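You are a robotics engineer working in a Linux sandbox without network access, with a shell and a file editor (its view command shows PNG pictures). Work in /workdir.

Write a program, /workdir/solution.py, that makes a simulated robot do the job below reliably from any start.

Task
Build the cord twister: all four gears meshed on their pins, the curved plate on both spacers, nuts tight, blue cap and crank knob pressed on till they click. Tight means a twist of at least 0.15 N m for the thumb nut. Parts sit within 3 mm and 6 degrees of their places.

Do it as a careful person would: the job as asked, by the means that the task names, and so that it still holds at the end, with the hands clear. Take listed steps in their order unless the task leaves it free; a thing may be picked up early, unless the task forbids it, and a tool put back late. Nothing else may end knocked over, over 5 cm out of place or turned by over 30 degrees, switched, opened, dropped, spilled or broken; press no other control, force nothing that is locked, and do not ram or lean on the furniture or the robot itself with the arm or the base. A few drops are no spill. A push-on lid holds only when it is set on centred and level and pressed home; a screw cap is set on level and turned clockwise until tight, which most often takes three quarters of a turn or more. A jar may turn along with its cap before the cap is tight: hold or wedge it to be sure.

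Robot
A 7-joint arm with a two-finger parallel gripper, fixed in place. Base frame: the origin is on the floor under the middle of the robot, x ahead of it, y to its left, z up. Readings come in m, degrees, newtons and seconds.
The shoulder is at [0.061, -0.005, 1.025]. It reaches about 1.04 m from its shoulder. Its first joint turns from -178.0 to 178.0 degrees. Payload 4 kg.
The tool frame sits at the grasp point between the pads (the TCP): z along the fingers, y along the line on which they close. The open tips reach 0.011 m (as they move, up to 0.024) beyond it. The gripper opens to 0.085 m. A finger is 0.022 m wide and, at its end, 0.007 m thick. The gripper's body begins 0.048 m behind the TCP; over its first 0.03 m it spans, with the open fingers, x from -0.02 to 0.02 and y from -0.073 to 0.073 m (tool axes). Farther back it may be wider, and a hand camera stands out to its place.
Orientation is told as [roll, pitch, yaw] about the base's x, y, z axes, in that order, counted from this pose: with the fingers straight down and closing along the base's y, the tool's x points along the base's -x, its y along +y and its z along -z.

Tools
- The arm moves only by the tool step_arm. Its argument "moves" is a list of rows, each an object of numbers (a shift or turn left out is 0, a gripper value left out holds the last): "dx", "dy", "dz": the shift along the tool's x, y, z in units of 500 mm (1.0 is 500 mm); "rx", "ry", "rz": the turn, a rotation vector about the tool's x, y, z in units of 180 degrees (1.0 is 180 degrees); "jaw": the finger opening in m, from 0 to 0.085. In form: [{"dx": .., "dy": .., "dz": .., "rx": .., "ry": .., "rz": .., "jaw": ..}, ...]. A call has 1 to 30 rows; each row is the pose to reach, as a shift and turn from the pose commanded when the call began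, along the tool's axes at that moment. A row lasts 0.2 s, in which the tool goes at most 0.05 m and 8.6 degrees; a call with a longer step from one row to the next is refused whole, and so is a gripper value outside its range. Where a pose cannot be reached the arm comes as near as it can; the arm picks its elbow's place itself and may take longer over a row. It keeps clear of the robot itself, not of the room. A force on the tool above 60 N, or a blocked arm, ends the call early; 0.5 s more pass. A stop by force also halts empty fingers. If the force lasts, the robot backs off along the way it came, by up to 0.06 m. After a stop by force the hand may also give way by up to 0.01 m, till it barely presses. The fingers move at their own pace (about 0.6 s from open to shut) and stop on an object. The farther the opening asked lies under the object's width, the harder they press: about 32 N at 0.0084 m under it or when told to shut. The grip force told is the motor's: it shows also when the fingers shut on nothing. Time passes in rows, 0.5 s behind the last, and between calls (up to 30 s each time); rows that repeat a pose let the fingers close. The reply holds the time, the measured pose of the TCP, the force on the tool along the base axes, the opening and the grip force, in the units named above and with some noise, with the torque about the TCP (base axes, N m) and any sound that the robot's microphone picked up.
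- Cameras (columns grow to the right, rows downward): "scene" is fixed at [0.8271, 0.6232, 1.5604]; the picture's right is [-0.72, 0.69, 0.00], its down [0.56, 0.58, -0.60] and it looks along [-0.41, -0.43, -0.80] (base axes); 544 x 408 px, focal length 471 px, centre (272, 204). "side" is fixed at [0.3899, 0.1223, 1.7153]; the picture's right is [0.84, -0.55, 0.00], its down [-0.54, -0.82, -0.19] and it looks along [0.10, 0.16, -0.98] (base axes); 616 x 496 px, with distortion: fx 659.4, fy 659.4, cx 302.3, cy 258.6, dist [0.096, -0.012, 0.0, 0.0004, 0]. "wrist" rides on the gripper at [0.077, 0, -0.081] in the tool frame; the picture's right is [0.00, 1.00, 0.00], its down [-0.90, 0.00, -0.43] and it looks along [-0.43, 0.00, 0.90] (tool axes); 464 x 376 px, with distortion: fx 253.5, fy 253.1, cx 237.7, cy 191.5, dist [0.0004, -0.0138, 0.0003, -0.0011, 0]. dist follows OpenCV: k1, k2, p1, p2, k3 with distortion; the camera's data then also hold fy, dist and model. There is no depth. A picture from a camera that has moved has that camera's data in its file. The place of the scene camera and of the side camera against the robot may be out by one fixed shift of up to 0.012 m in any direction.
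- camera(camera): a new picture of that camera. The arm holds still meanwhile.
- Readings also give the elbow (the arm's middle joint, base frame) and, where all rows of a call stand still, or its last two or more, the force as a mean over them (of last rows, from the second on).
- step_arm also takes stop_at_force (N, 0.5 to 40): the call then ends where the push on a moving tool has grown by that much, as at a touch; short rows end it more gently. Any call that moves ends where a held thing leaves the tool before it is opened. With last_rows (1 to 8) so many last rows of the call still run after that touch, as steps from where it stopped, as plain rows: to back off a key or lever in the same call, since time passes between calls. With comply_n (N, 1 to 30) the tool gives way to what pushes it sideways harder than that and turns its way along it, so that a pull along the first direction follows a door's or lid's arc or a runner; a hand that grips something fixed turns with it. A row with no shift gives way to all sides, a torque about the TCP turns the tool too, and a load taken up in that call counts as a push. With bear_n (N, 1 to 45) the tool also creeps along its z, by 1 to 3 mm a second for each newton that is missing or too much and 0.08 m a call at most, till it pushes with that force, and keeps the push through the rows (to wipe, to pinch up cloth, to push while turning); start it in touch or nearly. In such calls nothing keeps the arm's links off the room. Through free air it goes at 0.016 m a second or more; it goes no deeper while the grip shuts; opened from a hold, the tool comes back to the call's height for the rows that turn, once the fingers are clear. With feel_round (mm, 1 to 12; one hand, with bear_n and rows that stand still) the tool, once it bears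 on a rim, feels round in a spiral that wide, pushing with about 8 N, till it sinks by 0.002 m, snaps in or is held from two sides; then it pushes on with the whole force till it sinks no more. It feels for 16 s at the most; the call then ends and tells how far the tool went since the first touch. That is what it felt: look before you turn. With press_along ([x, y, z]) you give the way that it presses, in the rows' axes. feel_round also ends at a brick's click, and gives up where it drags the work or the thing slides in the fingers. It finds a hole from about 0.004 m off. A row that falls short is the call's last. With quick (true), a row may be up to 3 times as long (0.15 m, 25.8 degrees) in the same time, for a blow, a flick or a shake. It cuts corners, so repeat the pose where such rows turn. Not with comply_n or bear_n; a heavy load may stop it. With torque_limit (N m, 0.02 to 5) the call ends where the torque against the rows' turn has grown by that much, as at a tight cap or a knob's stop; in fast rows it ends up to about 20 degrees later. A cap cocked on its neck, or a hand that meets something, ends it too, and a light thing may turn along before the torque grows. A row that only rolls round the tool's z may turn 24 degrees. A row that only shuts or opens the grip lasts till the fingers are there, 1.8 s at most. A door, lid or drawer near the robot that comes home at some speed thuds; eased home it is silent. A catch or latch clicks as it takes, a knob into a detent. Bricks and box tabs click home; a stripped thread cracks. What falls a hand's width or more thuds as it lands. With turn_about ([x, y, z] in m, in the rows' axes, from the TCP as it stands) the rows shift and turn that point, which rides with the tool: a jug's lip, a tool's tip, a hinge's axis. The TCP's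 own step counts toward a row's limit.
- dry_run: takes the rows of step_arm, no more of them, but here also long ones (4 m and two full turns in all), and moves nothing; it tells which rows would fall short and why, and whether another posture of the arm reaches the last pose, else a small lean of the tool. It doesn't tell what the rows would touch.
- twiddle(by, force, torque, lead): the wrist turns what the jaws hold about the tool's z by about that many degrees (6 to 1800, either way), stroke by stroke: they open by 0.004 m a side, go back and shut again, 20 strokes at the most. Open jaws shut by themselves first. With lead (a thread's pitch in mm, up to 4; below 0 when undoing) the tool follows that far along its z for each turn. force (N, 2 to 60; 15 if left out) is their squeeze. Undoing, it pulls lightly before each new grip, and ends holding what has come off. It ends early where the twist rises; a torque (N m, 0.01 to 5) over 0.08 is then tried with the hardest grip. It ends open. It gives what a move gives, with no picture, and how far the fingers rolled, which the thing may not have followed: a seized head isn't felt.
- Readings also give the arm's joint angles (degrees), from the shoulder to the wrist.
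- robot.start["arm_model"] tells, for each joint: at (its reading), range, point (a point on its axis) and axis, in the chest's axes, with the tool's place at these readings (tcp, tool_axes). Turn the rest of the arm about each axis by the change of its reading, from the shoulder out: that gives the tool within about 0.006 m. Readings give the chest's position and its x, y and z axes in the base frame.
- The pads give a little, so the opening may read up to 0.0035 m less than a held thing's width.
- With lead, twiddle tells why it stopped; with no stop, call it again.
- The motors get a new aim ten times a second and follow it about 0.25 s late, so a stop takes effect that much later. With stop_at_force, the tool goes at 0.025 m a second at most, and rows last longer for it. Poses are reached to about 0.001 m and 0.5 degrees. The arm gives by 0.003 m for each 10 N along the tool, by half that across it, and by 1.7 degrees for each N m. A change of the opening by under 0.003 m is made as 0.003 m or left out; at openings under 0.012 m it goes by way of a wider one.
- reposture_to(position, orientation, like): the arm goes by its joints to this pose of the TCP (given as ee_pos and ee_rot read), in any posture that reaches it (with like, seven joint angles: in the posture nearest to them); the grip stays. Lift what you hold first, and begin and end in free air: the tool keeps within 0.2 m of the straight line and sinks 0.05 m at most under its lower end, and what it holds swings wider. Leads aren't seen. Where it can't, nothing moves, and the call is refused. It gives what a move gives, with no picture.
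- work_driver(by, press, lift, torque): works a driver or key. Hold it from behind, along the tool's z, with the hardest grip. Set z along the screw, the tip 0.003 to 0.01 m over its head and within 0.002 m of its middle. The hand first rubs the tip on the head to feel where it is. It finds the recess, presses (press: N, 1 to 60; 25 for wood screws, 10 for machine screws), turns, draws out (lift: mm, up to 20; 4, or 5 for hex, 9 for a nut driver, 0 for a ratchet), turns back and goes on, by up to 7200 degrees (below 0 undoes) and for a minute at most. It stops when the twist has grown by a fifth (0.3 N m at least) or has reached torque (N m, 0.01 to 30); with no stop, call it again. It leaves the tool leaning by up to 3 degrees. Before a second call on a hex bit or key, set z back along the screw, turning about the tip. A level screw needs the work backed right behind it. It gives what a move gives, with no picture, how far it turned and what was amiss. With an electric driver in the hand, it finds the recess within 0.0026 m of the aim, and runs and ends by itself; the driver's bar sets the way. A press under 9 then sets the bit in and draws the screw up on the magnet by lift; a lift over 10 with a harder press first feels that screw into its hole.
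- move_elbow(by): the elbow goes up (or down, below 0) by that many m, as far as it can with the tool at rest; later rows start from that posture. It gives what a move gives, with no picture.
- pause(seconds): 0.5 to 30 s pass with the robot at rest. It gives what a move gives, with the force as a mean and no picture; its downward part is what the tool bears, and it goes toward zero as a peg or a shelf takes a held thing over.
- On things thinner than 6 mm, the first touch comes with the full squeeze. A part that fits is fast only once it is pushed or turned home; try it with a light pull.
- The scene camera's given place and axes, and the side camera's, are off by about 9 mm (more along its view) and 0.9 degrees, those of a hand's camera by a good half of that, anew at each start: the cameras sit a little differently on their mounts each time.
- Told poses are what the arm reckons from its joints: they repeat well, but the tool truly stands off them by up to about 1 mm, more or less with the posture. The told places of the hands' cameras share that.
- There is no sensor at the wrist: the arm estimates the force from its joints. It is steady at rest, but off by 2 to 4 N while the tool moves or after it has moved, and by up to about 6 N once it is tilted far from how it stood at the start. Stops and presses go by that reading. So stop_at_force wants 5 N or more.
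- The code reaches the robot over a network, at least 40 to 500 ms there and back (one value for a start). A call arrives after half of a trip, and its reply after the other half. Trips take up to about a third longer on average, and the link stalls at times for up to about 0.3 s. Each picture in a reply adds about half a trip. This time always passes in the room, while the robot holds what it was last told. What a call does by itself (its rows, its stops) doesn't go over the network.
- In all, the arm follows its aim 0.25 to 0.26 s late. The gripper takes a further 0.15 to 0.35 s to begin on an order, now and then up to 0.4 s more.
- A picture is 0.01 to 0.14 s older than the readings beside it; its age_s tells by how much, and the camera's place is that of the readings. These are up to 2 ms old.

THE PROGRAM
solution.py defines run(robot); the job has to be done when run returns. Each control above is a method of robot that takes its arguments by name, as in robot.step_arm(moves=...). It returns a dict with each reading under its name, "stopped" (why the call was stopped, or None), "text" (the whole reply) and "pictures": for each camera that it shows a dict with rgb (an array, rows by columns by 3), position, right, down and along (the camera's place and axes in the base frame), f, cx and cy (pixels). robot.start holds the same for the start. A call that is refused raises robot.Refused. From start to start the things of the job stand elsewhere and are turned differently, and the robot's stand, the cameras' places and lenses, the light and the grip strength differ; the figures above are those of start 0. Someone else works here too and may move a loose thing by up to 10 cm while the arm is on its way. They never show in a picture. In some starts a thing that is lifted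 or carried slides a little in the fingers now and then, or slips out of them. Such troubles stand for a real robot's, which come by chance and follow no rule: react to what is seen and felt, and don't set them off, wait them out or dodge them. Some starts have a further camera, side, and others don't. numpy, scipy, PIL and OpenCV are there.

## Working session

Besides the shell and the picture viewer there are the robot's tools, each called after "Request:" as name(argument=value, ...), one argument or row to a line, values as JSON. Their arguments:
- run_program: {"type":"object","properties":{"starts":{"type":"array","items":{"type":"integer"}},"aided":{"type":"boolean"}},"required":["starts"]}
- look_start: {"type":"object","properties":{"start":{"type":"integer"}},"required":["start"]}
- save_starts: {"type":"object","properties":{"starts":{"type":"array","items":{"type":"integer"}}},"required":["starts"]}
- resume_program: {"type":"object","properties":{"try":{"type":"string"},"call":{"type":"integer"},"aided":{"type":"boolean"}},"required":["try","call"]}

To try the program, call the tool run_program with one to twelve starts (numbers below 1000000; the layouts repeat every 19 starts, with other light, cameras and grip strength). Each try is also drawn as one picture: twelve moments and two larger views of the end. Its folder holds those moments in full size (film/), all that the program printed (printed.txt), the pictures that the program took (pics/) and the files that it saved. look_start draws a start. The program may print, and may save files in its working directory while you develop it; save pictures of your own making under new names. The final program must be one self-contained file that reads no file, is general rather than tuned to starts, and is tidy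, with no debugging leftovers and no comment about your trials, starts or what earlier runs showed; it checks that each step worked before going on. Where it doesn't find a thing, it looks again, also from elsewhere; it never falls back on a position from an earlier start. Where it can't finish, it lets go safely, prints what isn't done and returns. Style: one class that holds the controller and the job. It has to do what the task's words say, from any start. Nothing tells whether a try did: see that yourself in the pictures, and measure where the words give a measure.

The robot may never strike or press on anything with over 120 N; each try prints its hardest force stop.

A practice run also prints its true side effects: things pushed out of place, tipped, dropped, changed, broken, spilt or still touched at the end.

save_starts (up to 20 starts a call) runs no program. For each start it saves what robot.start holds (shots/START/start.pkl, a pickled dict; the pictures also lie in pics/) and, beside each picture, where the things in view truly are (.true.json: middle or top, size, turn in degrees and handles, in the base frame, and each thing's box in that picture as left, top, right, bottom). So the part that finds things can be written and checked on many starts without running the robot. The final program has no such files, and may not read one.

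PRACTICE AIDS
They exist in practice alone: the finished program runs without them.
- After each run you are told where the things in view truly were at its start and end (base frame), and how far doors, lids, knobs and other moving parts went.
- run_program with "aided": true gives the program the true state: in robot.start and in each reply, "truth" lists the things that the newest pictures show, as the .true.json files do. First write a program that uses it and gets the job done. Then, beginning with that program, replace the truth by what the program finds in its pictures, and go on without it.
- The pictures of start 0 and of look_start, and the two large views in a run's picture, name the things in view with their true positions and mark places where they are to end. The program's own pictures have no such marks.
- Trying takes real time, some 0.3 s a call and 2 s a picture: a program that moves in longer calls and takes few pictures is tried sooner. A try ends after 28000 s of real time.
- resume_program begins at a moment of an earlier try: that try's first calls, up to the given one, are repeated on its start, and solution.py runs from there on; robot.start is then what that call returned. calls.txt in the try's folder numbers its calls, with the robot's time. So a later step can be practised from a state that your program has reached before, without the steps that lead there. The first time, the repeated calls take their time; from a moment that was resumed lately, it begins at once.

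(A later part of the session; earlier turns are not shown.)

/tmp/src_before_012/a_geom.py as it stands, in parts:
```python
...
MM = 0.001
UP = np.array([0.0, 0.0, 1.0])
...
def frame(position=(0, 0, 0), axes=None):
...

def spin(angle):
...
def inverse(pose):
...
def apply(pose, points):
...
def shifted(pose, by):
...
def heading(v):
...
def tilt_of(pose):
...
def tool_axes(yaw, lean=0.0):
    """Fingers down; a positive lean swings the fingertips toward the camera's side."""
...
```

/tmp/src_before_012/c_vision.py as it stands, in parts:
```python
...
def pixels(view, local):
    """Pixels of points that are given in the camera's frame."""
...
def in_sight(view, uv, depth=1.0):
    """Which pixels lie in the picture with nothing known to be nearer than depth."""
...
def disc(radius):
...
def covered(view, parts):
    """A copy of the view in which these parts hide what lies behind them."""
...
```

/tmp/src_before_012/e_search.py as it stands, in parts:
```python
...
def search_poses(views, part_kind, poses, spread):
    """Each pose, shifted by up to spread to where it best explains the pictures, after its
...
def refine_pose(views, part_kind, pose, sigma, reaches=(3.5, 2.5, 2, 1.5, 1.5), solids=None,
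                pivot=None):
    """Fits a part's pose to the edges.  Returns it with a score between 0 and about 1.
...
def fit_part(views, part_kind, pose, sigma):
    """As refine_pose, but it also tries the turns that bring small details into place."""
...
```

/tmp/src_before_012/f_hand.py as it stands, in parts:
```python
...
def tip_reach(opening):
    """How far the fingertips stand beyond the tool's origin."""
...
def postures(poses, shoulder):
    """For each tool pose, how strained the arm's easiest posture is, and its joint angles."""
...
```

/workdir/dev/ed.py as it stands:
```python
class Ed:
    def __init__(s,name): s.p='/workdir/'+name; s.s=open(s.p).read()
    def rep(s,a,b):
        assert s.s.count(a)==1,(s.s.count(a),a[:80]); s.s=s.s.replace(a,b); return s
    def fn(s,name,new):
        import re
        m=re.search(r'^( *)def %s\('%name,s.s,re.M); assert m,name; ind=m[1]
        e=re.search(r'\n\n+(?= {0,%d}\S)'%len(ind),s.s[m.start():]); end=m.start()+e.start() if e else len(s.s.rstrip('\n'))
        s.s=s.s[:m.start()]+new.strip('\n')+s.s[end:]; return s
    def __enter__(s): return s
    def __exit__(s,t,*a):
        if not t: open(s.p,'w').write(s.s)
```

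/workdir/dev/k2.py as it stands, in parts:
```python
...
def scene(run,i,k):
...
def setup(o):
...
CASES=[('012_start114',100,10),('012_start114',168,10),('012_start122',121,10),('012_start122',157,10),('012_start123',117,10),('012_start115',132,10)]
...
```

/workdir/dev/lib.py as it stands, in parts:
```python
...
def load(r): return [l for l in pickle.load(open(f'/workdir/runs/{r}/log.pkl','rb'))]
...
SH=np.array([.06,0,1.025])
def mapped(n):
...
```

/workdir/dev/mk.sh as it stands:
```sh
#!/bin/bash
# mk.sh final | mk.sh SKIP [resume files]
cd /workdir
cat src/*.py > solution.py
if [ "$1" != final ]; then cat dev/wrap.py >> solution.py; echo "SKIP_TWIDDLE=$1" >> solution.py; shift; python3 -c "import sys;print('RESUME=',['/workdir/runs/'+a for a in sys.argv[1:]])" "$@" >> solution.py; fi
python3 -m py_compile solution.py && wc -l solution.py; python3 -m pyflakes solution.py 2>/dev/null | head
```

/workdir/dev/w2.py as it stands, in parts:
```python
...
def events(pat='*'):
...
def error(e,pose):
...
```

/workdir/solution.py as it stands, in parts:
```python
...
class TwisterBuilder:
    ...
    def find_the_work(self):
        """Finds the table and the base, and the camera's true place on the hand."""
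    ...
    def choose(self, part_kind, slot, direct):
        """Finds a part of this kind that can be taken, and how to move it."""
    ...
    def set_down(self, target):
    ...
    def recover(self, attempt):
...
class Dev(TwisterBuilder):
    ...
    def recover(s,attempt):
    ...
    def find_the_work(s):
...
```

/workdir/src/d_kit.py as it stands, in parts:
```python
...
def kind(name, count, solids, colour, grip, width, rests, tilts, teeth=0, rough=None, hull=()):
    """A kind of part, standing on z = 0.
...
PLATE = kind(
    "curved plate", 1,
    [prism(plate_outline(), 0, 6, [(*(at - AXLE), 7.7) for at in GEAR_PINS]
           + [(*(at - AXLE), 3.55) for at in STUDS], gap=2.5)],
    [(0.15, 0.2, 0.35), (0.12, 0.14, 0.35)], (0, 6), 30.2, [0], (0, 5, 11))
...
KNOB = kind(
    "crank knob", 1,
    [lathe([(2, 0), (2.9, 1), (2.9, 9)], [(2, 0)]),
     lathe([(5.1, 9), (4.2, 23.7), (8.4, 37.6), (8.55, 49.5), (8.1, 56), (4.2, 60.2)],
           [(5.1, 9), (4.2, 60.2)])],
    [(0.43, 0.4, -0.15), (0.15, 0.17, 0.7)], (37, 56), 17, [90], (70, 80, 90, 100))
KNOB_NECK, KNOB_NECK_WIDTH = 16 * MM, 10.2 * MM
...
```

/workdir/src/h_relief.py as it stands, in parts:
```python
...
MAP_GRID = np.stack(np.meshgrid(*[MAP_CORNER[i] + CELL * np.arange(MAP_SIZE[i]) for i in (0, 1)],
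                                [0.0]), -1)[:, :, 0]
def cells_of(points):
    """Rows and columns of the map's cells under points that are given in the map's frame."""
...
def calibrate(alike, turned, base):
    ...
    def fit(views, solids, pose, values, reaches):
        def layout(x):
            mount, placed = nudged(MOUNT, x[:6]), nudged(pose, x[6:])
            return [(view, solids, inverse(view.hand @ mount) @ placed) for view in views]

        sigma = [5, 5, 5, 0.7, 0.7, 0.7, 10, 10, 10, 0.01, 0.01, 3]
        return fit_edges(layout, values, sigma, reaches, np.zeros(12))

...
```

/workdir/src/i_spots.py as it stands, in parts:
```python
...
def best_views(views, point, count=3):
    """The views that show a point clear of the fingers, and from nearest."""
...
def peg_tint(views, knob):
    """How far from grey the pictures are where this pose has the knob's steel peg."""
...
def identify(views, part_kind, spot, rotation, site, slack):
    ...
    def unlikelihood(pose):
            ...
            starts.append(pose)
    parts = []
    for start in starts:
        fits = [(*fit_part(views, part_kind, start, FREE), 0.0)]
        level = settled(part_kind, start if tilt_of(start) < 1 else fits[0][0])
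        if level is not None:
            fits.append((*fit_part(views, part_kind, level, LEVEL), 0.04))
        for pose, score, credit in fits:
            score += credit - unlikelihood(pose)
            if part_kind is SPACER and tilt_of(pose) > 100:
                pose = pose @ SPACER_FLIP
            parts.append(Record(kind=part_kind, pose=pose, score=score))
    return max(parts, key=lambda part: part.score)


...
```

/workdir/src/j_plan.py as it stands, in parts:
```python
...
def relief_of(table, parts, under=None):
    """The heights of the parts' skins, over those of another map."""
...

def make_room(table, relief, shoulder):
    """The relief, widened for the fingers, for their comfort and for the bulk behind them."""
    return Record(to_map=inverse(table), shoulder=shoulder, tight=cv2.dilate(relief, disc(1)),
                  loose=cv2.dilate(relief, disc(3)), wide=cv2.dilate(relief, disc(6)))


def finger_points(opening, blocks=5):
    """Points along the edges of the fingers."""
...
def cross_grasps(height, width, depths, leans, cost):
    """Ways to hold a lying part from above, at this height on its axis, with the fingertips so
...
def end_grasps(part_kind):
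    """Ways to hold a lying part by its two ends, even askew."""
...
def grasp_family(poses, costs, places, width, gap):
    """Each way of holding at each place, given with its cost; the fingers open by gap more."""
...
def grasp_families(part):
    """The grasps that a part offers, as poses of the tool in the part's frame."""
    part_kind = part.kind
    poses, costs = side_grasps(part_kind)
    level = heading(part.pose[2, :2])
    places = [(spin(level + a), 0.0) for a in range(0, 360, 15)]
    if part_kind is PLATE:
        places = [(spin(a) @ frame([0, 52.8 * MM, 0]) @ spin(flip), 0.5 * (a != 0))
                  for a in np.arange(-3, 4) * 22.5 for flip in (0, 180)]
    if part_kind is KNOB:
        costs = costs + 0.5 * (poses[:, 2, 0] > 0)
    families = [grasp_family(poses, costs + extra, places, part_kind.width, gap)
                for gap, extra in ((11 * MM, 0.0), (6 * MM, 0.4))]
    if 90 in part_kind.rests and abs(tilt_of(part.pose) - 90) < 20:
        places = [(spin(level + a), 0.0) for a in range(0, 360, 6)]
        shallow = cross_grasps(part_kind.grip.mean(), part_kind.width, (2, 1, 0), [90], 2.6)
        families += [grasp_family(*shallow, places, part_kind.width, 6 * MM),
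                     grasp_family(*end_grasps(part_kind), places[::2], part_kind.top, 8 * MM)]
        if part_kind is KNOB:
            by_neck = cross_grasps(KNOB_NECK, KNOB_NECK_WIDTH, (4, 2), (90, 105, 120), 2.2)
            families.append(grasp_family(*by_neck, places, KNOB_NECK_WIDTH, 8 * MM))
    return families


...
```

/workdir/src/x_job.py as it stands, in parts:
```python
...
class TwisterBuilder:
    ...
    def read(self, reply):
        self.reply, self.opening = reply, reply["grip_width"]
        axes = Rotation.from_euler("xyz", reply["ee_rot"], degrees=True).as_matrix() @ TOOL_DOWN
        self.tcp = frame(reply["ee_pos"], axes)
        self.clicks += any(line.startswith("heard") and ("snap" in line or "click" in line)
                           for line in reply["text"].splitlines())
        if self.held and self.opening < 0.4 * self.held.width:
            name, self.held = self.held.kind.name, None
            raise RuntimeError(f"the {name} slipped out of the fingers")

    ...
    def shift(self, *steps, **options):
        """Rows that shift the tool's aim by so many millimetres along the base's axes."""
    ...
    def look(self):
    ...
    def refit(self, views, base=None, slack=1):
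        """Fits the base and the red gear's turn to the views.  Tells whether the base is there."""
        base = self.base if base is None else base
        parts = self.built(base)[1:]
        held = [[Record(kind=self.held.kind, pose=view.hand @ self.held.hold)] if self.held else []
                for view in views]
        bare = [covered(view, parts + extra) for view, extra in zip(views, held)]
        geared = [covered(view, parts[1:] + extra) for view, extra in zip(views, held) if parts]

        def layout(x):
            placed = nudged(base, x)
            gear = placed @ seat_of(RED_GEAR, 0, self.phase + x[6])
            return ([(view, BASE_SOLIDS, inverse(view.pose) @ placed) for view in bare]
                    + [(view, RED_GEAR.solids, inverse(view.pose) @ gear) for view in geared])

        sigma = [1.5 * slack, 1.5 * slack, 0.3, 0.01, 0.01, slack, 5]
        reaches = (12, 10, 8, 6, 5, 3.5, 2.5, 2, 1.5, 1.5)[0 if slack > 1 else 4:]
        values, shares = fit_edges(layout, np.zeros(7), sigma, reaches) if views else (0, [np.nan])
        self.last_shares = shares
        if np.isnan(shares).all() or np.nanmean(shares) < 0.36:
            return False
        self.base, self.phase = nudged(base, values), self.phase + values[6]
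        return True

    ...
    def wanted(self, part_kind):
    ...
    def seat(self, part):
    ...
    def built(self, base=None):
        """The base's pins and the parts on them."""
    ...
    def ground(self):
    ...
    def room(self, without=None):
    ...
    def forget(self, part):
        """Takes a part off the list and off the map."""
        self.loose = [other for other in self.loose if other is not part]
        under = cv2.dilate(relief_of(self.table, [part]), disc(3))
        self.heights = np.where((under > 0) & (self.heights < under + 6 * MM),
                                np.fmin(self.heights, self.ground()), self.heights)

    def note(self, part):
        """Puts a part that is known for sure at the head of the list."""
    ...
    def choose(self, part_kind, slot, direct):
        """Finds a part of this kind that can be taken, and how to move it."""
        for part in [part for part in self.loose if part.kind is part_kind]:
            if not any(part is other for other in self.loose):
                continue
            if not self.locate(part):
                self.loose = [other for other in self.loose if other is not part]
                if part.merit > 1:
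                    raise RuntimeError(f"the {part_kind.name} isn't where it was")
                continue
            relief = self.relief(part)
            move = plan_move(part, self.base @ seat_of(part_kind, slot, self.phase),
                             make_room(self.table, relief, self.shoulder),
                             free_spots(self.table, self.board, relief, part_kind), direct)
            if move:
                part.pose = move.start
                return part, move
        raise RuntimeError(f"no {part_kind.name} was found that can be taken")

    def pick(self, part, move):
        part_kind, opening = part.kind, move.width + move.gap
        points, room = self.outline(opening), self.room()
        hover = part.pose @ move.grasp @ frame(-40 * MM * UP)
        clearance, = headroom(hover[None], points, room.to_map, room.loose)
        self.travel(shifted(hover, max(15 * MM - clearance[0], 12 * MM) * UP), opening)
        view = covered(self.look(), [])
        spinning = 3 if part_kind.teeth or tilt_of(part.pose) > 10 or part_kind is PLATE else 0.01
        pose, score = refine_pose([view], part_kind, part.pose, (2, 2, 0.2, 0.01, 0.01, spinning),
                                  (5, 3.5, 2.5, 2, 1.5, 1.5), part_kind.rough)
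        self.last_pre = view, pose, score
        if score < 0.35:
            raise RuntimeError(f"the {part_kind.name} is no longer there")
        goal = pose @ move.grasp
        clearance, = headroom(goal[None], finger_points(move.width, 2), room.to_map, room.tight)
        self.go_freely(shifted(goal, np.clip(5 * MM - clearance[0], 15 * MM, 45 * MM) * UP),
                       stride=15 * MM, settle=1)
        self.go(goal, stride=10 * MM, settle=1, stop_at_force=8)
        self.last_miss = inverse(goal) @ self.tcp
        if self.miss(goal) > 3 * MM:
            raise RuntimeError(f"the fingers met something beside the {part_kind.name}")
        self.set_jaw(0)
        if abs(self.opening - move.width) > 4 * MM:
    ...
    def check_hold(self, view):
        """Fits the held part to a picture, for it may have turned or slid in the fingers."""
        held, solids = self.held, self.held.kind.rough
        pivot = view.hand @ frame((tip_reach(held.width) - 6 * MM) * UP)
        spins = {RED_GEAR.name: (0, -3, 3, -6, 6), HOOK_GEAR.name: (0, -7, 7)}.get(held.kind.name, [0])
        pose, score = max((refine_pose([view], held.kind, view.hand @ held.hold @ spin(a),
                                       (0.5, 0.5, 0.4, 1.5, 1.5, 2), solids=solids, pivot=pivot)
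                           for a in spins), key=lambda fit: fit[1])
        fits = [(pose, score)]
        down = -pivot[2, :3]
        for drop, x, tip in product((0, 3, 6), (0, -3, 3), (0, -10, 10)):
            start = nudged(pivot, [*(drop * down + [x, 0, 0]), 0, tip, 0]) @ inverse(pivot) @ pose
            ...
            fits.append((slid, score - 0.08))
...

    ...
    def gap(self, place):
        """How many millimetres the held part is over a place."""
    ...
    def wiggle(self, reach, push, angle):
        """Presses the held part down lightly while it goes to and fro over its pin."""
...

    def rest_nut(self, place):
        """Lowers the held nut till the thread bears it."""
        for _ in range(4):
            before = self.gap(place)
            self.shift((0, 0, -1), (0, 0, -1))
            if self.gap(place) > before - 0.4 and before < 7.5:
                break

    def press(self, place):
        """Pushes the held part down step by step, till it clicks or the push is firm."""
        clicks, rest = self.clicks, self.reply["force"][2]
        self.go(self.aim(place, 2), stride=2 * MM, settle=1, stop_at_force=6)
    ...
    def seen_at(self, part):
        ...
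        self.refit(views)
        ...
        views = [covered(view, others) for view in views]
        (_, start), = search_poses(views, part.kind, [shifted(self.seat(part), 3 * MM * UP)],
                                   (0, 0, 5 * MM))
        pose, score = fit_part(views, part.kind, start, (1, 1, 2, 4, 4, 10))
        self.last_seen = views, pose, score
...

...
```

```bash
cd /workdir && export OMP_NUM_THREADS=1 && cat > dev/k3.py <<'EOF'
exec(open('/workdir/dev/k2.py').read().split("if __name__")[0])
o,part,rel=setup(scene(*CASES[2])); room=make_room(o.table,rel,SH); level=heading(part.pose[2,:2])
print('dist',np.linalg.norm((part.pose[:3,3]-SH)[:2]),'knob',apply(inverse(o.board)@part.pose,[0*UP,KNOB.top*UP])*1e3)
for h in (32,37,42):
  for lean in (90,105):
    for roll in (-12,-6,0,6):
      for sgn in (1,-1):
        P,_=cross_grasps(h*MM,17*MM,(3,),[lean],0); 
        T=[part.pose@spin(level+a+roll)@p for a in (0,180) for p in P]; T=[t for t in T if t[2,2]<0][sgn<0]
        if sgn<0: continue
        pts=finger_points(23*MM); w=apply(room.to_map@T,pts); cl=w[:,2]-room.tight[cells_of(w)]; k=cl.argmin()
        s,q=postures(T[None],SH); s2,_=postures((T@spin(180))[None],SH)
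        print(h,lean,roll,'clear %.1f'%(cl[k]*1e3),(pts[k]-[0,0,tip_reach(.023)])*1e3,'rel %.0f'%(room.tight[cells_of(w)][k]*1e3),'strain %.1f %.1f'%(s[0],s2[0]),'q4 %.0f'%q[0,3])
EOF
python3 dev/k3.py
```

```text
dist 0.7242584693612251 knob [[-184.04  110.33    9.05]
 [-126.15  126.88    9.05]]
32 90 -12 clear -0.5 [-8.5 11.5 -0. ] rel 9 strain 15.9 15.9 q4 0
32 90 -6 clear -1.7 [-8.5 11.5 -0. ] rel 9 strain 15.6 15.6 q4 0
32 90 0 clear -2.9 [-8.5 19.  -0. ] rel 9 strain 2.9 2.9 q4 15
32 90 6 clear -4.9 [-8.5 19.  -0. ] rel 9 strain 0.0 0.0 q4 39
32 105 -12 clear -2.6 [-8.5 11.5 -0. ] rel 9 strain 15.8 15.8 q4 0
32 105 -6 clear -3.8 [-8.5 11.5 -0. ] rel 9 strain 15.6 15.6 q4 0
32 105 0 clear -5.1 [-8.5 19.  -0. ] rel 9 strain 1.8 1.8 q4 18
32 105 6 clear -7.0 [-8.5 19.  -0. ] rel 9 strain 0.0 0.0 q4 39
37 90 -12 clear 0.3 [-8.5  15.25 -0.  ] rel 9 strain 15.9 15.9 q4 0
37 90 -6 clear -1.3 [-8.5  15.25 -0.  ] rel 9 strain 15.6 15.6 q4 0
37 90 0 clear -2.9 [-8.5 19.  -0. ] rel 9 strain 3.1 3.1 q4 15
37 90 6 clear -4.9 [-8.5 19.  -0. ] rel 9 strain 0.0 0.0 q4 39
37 105 -12 clear -1.8 [-8.5  15.25 -0.  ] rel 9 strain 15.8 15.8 q4 0
37 105 -6 clear -3.4 [-8.5  15.25 -0.  ] rel 9 strain 15.6 15.6 q4 0
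37 105 0 clear -5.1 [-8.5 19.  -0. ] rel 9 strain 1.8 1.8 q4 18
37 105 6 clear -7.0 [-8.5 19.  -0. ] rel 9 strain 0.0 0.0 q4 39
42 90 -12 clear -1.0 [ 19.5 -14.7 -39.9] rel 43 strain 15.9 15.9 q4 0
42 90 -6 clear -1.3 [-8.5  15.25 -0.  ] rel 9 strain 15.6 15.6 q4 0
42 90 0 clear -2.9 [-8.5 19.  -0. ] rel 9 strain 3.4 3.4 q4 14
42 90 6 clear -4.9 [-8.5 19.  -0. ] rel 9 strain 0.0 0.0 q4 38
42 105 -12 clear -1.8 [-8.5  15.25 -0.  ] rel 9 strain 15.8 15.8 q4 0
42 105 -6 clear -3.4 [-8.5  15.25 -0.  ] rel 9 strain 15.6 15.6 q4 0
42 105 0 clear -5.1 [-8.5 19.  -0. ] rel 9 strain 1.7 1.7 q4 18
42 105 6 clear -7.0 [-8.5 19.  -0. ] rel 9 strain 0.0 0.0 q4 40
```

```bash
cd /workdir && export OMP_NUM_THREADS=1 && cat > /tmp/e.py <<'EOF'
exec(open('/workdir/dev/ed.py').read())
with Ed('src/j_plan.py') as e:
    e.fn('cross_grasps','''
def cross_grasps(heights, width, depths, leans, cost):
    """Ways to hold a lying part from above, at these heights on its axis, with the fingertips
    so many millimetres beyond the axis."""
    ways = list(product(heights, depths, leans, (-1, 1)))
    poses = [frame(height * UP, tool_axes(0, side * lean))
             @ frame((depth * MM - tip_reach(width)) * UP) for height, depth, lean, side in ways]
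    return np.array(poses), np.array([cost + 0.35 * (max(depths) - way[1]) for way in ways])
''')
    e.rep('''        places = [(spin(level + a), 0.0) for a in range(0, 360, 6)]
        shallow = cross_grasps(part_kind.grip.mean(), part_kind.width, (2, 1, 0), [90], 2.6)
        families += [grasp_family(*shallow, places, part_kind.width, 6 * MM),
                     grasp_family(*end_grasps(part_kind), places[::2], part_kind.top, 8 * MM)]
        if part_kind is KNOB:
            by_neck = cross_grasps(KNOB_NECK, KNOB_NECK_WIDTH''','''        places = [(spin(level + a), 0.0) for a in range(0, 360, 3)]
        heights = np.interp((0.15, 0.5), (0, 1), part_kind.grip)
        shallow = cross_grasps(heights, part_kind.width, np.arange(-3, 2.1, 0.5), [90], 2.6)
        families += [grasp_family(*shallow, places, part_kind.width, 6 * MM),
                     grasp_family(*end_grasps(part_kind), places[::2], part_kind.top, 8 * MM)]
        if part_kind is KNOB:
            by_neck = cross_grasps([KNOB_NECK], KNOB_NECK_WIDTH''')
    e.rep('''def make_room(''','''def relief_points(relief, middle, floor):
    """Points within the things that stand higher than floor, round a point of the map."""
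    near = (np.linalg.norm((MAP_GRID - middle)[..., :2], axis=2) < 0.1) & (relief > floor)
    return np.vstack([MAP_GRID[near] + (floor + share * (relief[near, None] - floor)) * UP
                      for share in (0.25, 0.5, 0.75, 1)])


def make_room(''')
with Ed('src/h_relief.py') as e: pass
with Ed('src/x_job.py') as e:
    e.rep('''        if self.held and self.opening < 0.4 * self.held.width:''','''        if self.held and (self.opening < 0.4 * self.held.width or "left the tool" in reply["text"]):''')
    e.rep('''        view = covered(self.look(), [])
        spinning = 3 if part_kind.teeth or tilt_of(part.pose) > 10 or part_kind is PLATE else 0.01
        pose, score = refine_pose([view], part_kind, part.pose, (2, 2, 0.2, 0.01, 0.01, spinning),
                                  (5, 3.5, 2.5, 2, 1.5, 1.5), part_kind.rough)
        self.last_pre = view, pose, score
        if score < 0.35:
            raise RuntimeError(f"the {part_kind.name} is no longer there")
        goal = pose @ move.grasp
''','''        goal = self.last_look_at(part) @ move.grasp
''')
    e.rep('''    def pick(self, part, move):''','''    def last_look_at(self, part):
        """The part's pose as the hand sees it from where it is, unless something hides it."""
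        middle = apply(inverse(self.table) @ part.pose, part.kind.middle)
        others = Record(skin=relief_points(self.relief(part), middle, middle[2] + 12 * MM))
        view = covered(self.look(), [Record(kind=others, pose=self.table)])
        core = apply(inverse(view.pose) @ part.pose, part.kind.core)
        self.last_pre = view, part.pose, -1
        if in_sight(view, pixels(view, core), core[:, 2]).mean() < 0.5:
            return part.pose
        spinning = 3 if part.kind.teeth or tilt_of(part.pose) > 10 or part.kind is PLATE else 0.01
        pose, score = refine_pose([view], part.kind, part.pose, (2, 2, 0.2, 0.01, 0.01, spinning),
                                  (5, 3.5, 2.5, 2, 1.5, 1.5), part.kind.rough)
        self.last_pre = view, pose, score
        if score < 0.35:
            raise RuntimeError(f"the {part.kind.name} is no longer there")
        return pose

    def pick(self, part, move):''')
    e.rep('''        under = cv2.dilate(relief_of(self.table, [part]), disc(3))
        self.heights = np.where((under > 0) & (self.heights < under + 6 * MM),
                                np.fmin(self.heights, self.ground()), self.heights)''','''        under = cv2.dilate(relief_of(self.table, [part]), disc(3))
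        bottom = apply(inverse(self.table) @ part.pose, part.kind.skin)[:, 2].min()
        self.heights = np.where((under > 0) & (self.heights < under + 6 * MM),
                                np.fmin(self.heights, np.maximum(self.ground(), bottom)),
                                self.heights)''')
    e.rep('''"""Takes a part off the list and off the map."""''','''"""Takes a part off the list and off the map; whatever it rested on stays."""''')
    e.rep('''        held, solids = self.held, self.held.kind.rough
''','''        held, solids, view = self.held, self.held.kind.rough, covered(view, self.built()[1:])
''')
    e.rep('''        (_, start), = search_poses(views, part.kind, [shifted(self.seat(part), 3 * MM * UP)],
                                   (0, 0, 5 * MM))
        pose, score = fit_part(views, part.kind, start, (1, 1, 2, 4, 4, 10))''','''        pose, score = max((fit_part(views, part.kind, shifted(self.seat(part), height * MM * UP),
                                    (1, 1, 2, 4, 4, 10)) for height in (0, 2, 4, 6, 8)),
                          key=lambda fit: fit[1])''')
    e.fn('rest_nut','''
    def rest_nut(self, place):
        """Lowers the held nut till the thread bears it."""
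        for attempt in range(5):
            before = self.gap(place)
            self.shift((0, 0, -1), (0, 0, -1))
            if self.gap(place) > before - 0.4:
                if before < 7 or attempt > 2:
                    break
                self.wiggle(1.6, 0, 70 * attempt)
''')
    e.rep("sigma = [1.5 * slack, 1.5 * slack, 0.3, 0.01, 0.01, slack, 5]","sigma = [1.5 * slack, 1.5 * slack, 0.3, 0.1, 0.1, slack, 5]")
    e.rep('''        for part in [part for part in self.loose if part.kind is part_kind]:
            if not any(part is other for other in self.loose):
                continue
''','''        unfound = self.wanted(part_kind)
        for part in [part for part in self.loose if part.kind is part_kind]:
            if not unfound or not any(part is other for other in self.loose):
                continue
''')
    e.rep('''                continue
            relief = self.relief(part)''','''                continue
            unfound -= 1
            relief = self.relief(part)''')
with Ed('src/h_relief.py') as e:
    e.rep("10, 10, 10, 0.01, 0.01, 3]","10, 10, 10, 0.3, 0.3, 3]")
EOF
python3 /tmp/e.py; python3 dev/k2.py; for r in 114 122 123 125 127; do python3 dev/w1.py 012_start$r; done; cat > dev/k4.py <<'EOF'
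exec(open('/workdir/dev/w2.py').read().split("if __name__")[0])
T=[];F=[]
for e in events():
    if e.K is KNOB: (T if error(e,e.found)[0]<4 else F).append('%.2f'%peg_tint(e.W,e.found))
print('true',*sorted(T)); print('false',*sorted(F))
T=[];F=[]
for n in range(19):
    d=mapped(n); c=np.load(f'dev/col_{n}.npz')
    for v in d.V: v.white=c['white']
    for nm,sc,ps,e,ti,tt,P,dy in pickle.load(open(f'dev/det_{n}.pkl','rb')):
        if nm==KNOB.name: (T if np.linalg.norm(e)<5 else F).append('%.2f(%02d)'%(peg_tint(best_views(d.S,apply(P,KNOB.middle)),P),ps*100))
print('true',*sorted(T)); print('false',*sorted(F))
EOF
python3 dev/k4.py
```

```text
('012_start114', 100, 10) cost 6.42 w 60 gap 8 lean 6 roll -2 ends [-7.3  9.3] depth 4.0 False 0.6s
('012_start114', 168, 10) cost 6.00 w 60 gap 8 lean 6 roll -2 ends [-7.3  9.3] depth 4.0 False 0.6s
('012_start122', 121, 10) cost 5.17 w 17 gap 6 lean 3 roll -3 ends [-39.85  20.35] depth -2.5 False 0.6s
('012_start122', 157, 10) None
('012_start123', 117, 10) cost 4.15 w 17 gap 6 lean 45 roll -0 ends [ 30.41 -12.16] depth -1.4 True 0.7s
('012_start115', 132, 10) cost 2.91 w 17 gap 6 lean 0 roll 0 ends [ 35.5 -24.7] depth 5.0 False 0.7s
012_start114 17
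012_start122 21
012_start123 15
012_start125 13
012_start127 17
true 0.02 0.02 0.02 0.03 0.03 0.04 0.04 0.04 0.04 0.04 0.04 0.04 0.04 0.05 0.05 0.06 0.06 0.07 0.07 0.07 0.08 0.09 0.10 0.10 0.12
false 0.18 0.30 0.51 0.52 0.60 0.60 0.61 0.62 0.62 0.63 0.67 0.67 0.71 0.74 0.76 0.77 0.77 0.79 0.80 0.82 0.90 0.92 0.99
true 0.02(69) 0.03(47) 0.03(69) 0.03(73) 0.03(82) 0.04(67) 0.05(61) 0.06(78) 0.07(68) 0.07(84) 0.07(86) 0.08(74) 0.08(83) 0.09(58) 0.09(78) 0.10(60) 0.11(72) 0.22(69) 0.29(77)
false 0.07(14) 0.17(24) 0.21(23) 0.50(17) 0.57(27) 0.58(34) 0.64(22) 0.64(35) 0.65(13) 0.68(24) 0.69(52) 0.71(45) 0.72(26) 0.73(25) 0.73(58) 0.74(53) 0.74(59) 0.75(55) 0.77(32) 0.77(50) 0.77(52) 0.79(45) 0.79(53) 0.79(56) 0.79(58) 0.80(49) 0.80(49) 0.80(50) 0.80(50) 0.81(54) 0.81(55) 0.82(48) 0.98(54) 0.99(40) 1.02(21) 1.04(23) 1.33(17)
```

```bash
cd /workdir && export OMP_NUM_THREADS=1 && cat > /tmp/e.py <<'EOF'
exec(open('/workdir/dev/ed.py').read())
with Ed('src/i_spots.py') as e:
    e.rep('''            score += credit - unlikelihood(pose)
''','''            score += credit - unlikelihood(pose)
            if part_kind is KNOB:
                score -= np.clip(0.7 * (peg_tint(views, pose) - 0.25), 0, 0.3)
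''')
EOF
python3 /tmp/e.py; dev/mk.sh 0; python3 dev/fake.py 3 2>&1 | tail -5; cat > dev/exp_knob.py <<'EOF'

_gf=grasp_families
def run(robot):
    global grasp_families
    d=Dev(robot); d.find_the_work(); d.step='knob'
    def shallow(depth):
        def f(part):
            level=heading(part.pose[2,:2])
            return [grasp_family(*cross_grasps([42*MM],17*MM,[depth],[90],1),[(spin(level+a),0.) for a in range(0,360,3)],17*MM,6*MM)]
        return f
    def skewed(part):
        level=heading(part.pose[2,:2]); P,C=end_grasps(KNOB); x=np.array([apply(inverse(p),[0*UP,KNOB.top*UP])[:,0] for p in P])*1e3
        k=(np.abs(x[:,0])>8)&(np.abs(x[:,0]-x[:,1])>15)
        return [grasp_family(P[k],C[k]*0,[(spin(level+a),0.) for a in range(0,360,6)],KNOB.top,8*MM)]
    try:
      for name,g in (('auto',_gf),('shallow -2.5',shallow(-2.5)),('end',skewed),('shallow -3.5',shallow(-3.5)),('end',skewed)):
        grasp_families=g
        try:
            part,move=d.choose(KNOB,0,False); d.pick(part,move); d.held.origin=part.pose; w=d.opening; d.set_down(move.target); print(name,'ok w %.1f'%(w*1e3),'move w %.0f'%(move.width*1e3))
        except RuntimeError as t:
            print(name,'FAILED',t)
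            for k in range(2):
                try: d.recover(1); break
                except RuntimeError as t: print(t)
    finally: pickle.dump(d.pics,open('log.pkl','wb'))
EOF
cat dev/exp_knob.py >> solution.py
```

```text
2137 solution.py
  File "solution.py", line 1104, in clutter_of
cv2.error: OpenCV(4.12.0) /io/opencv/modules/imgproc/src/median_blur.simd.hpp:887: error: (-210:Unsupported format or combination of formats)  in function 'medianBlur'


real 1.8470449447631836
```

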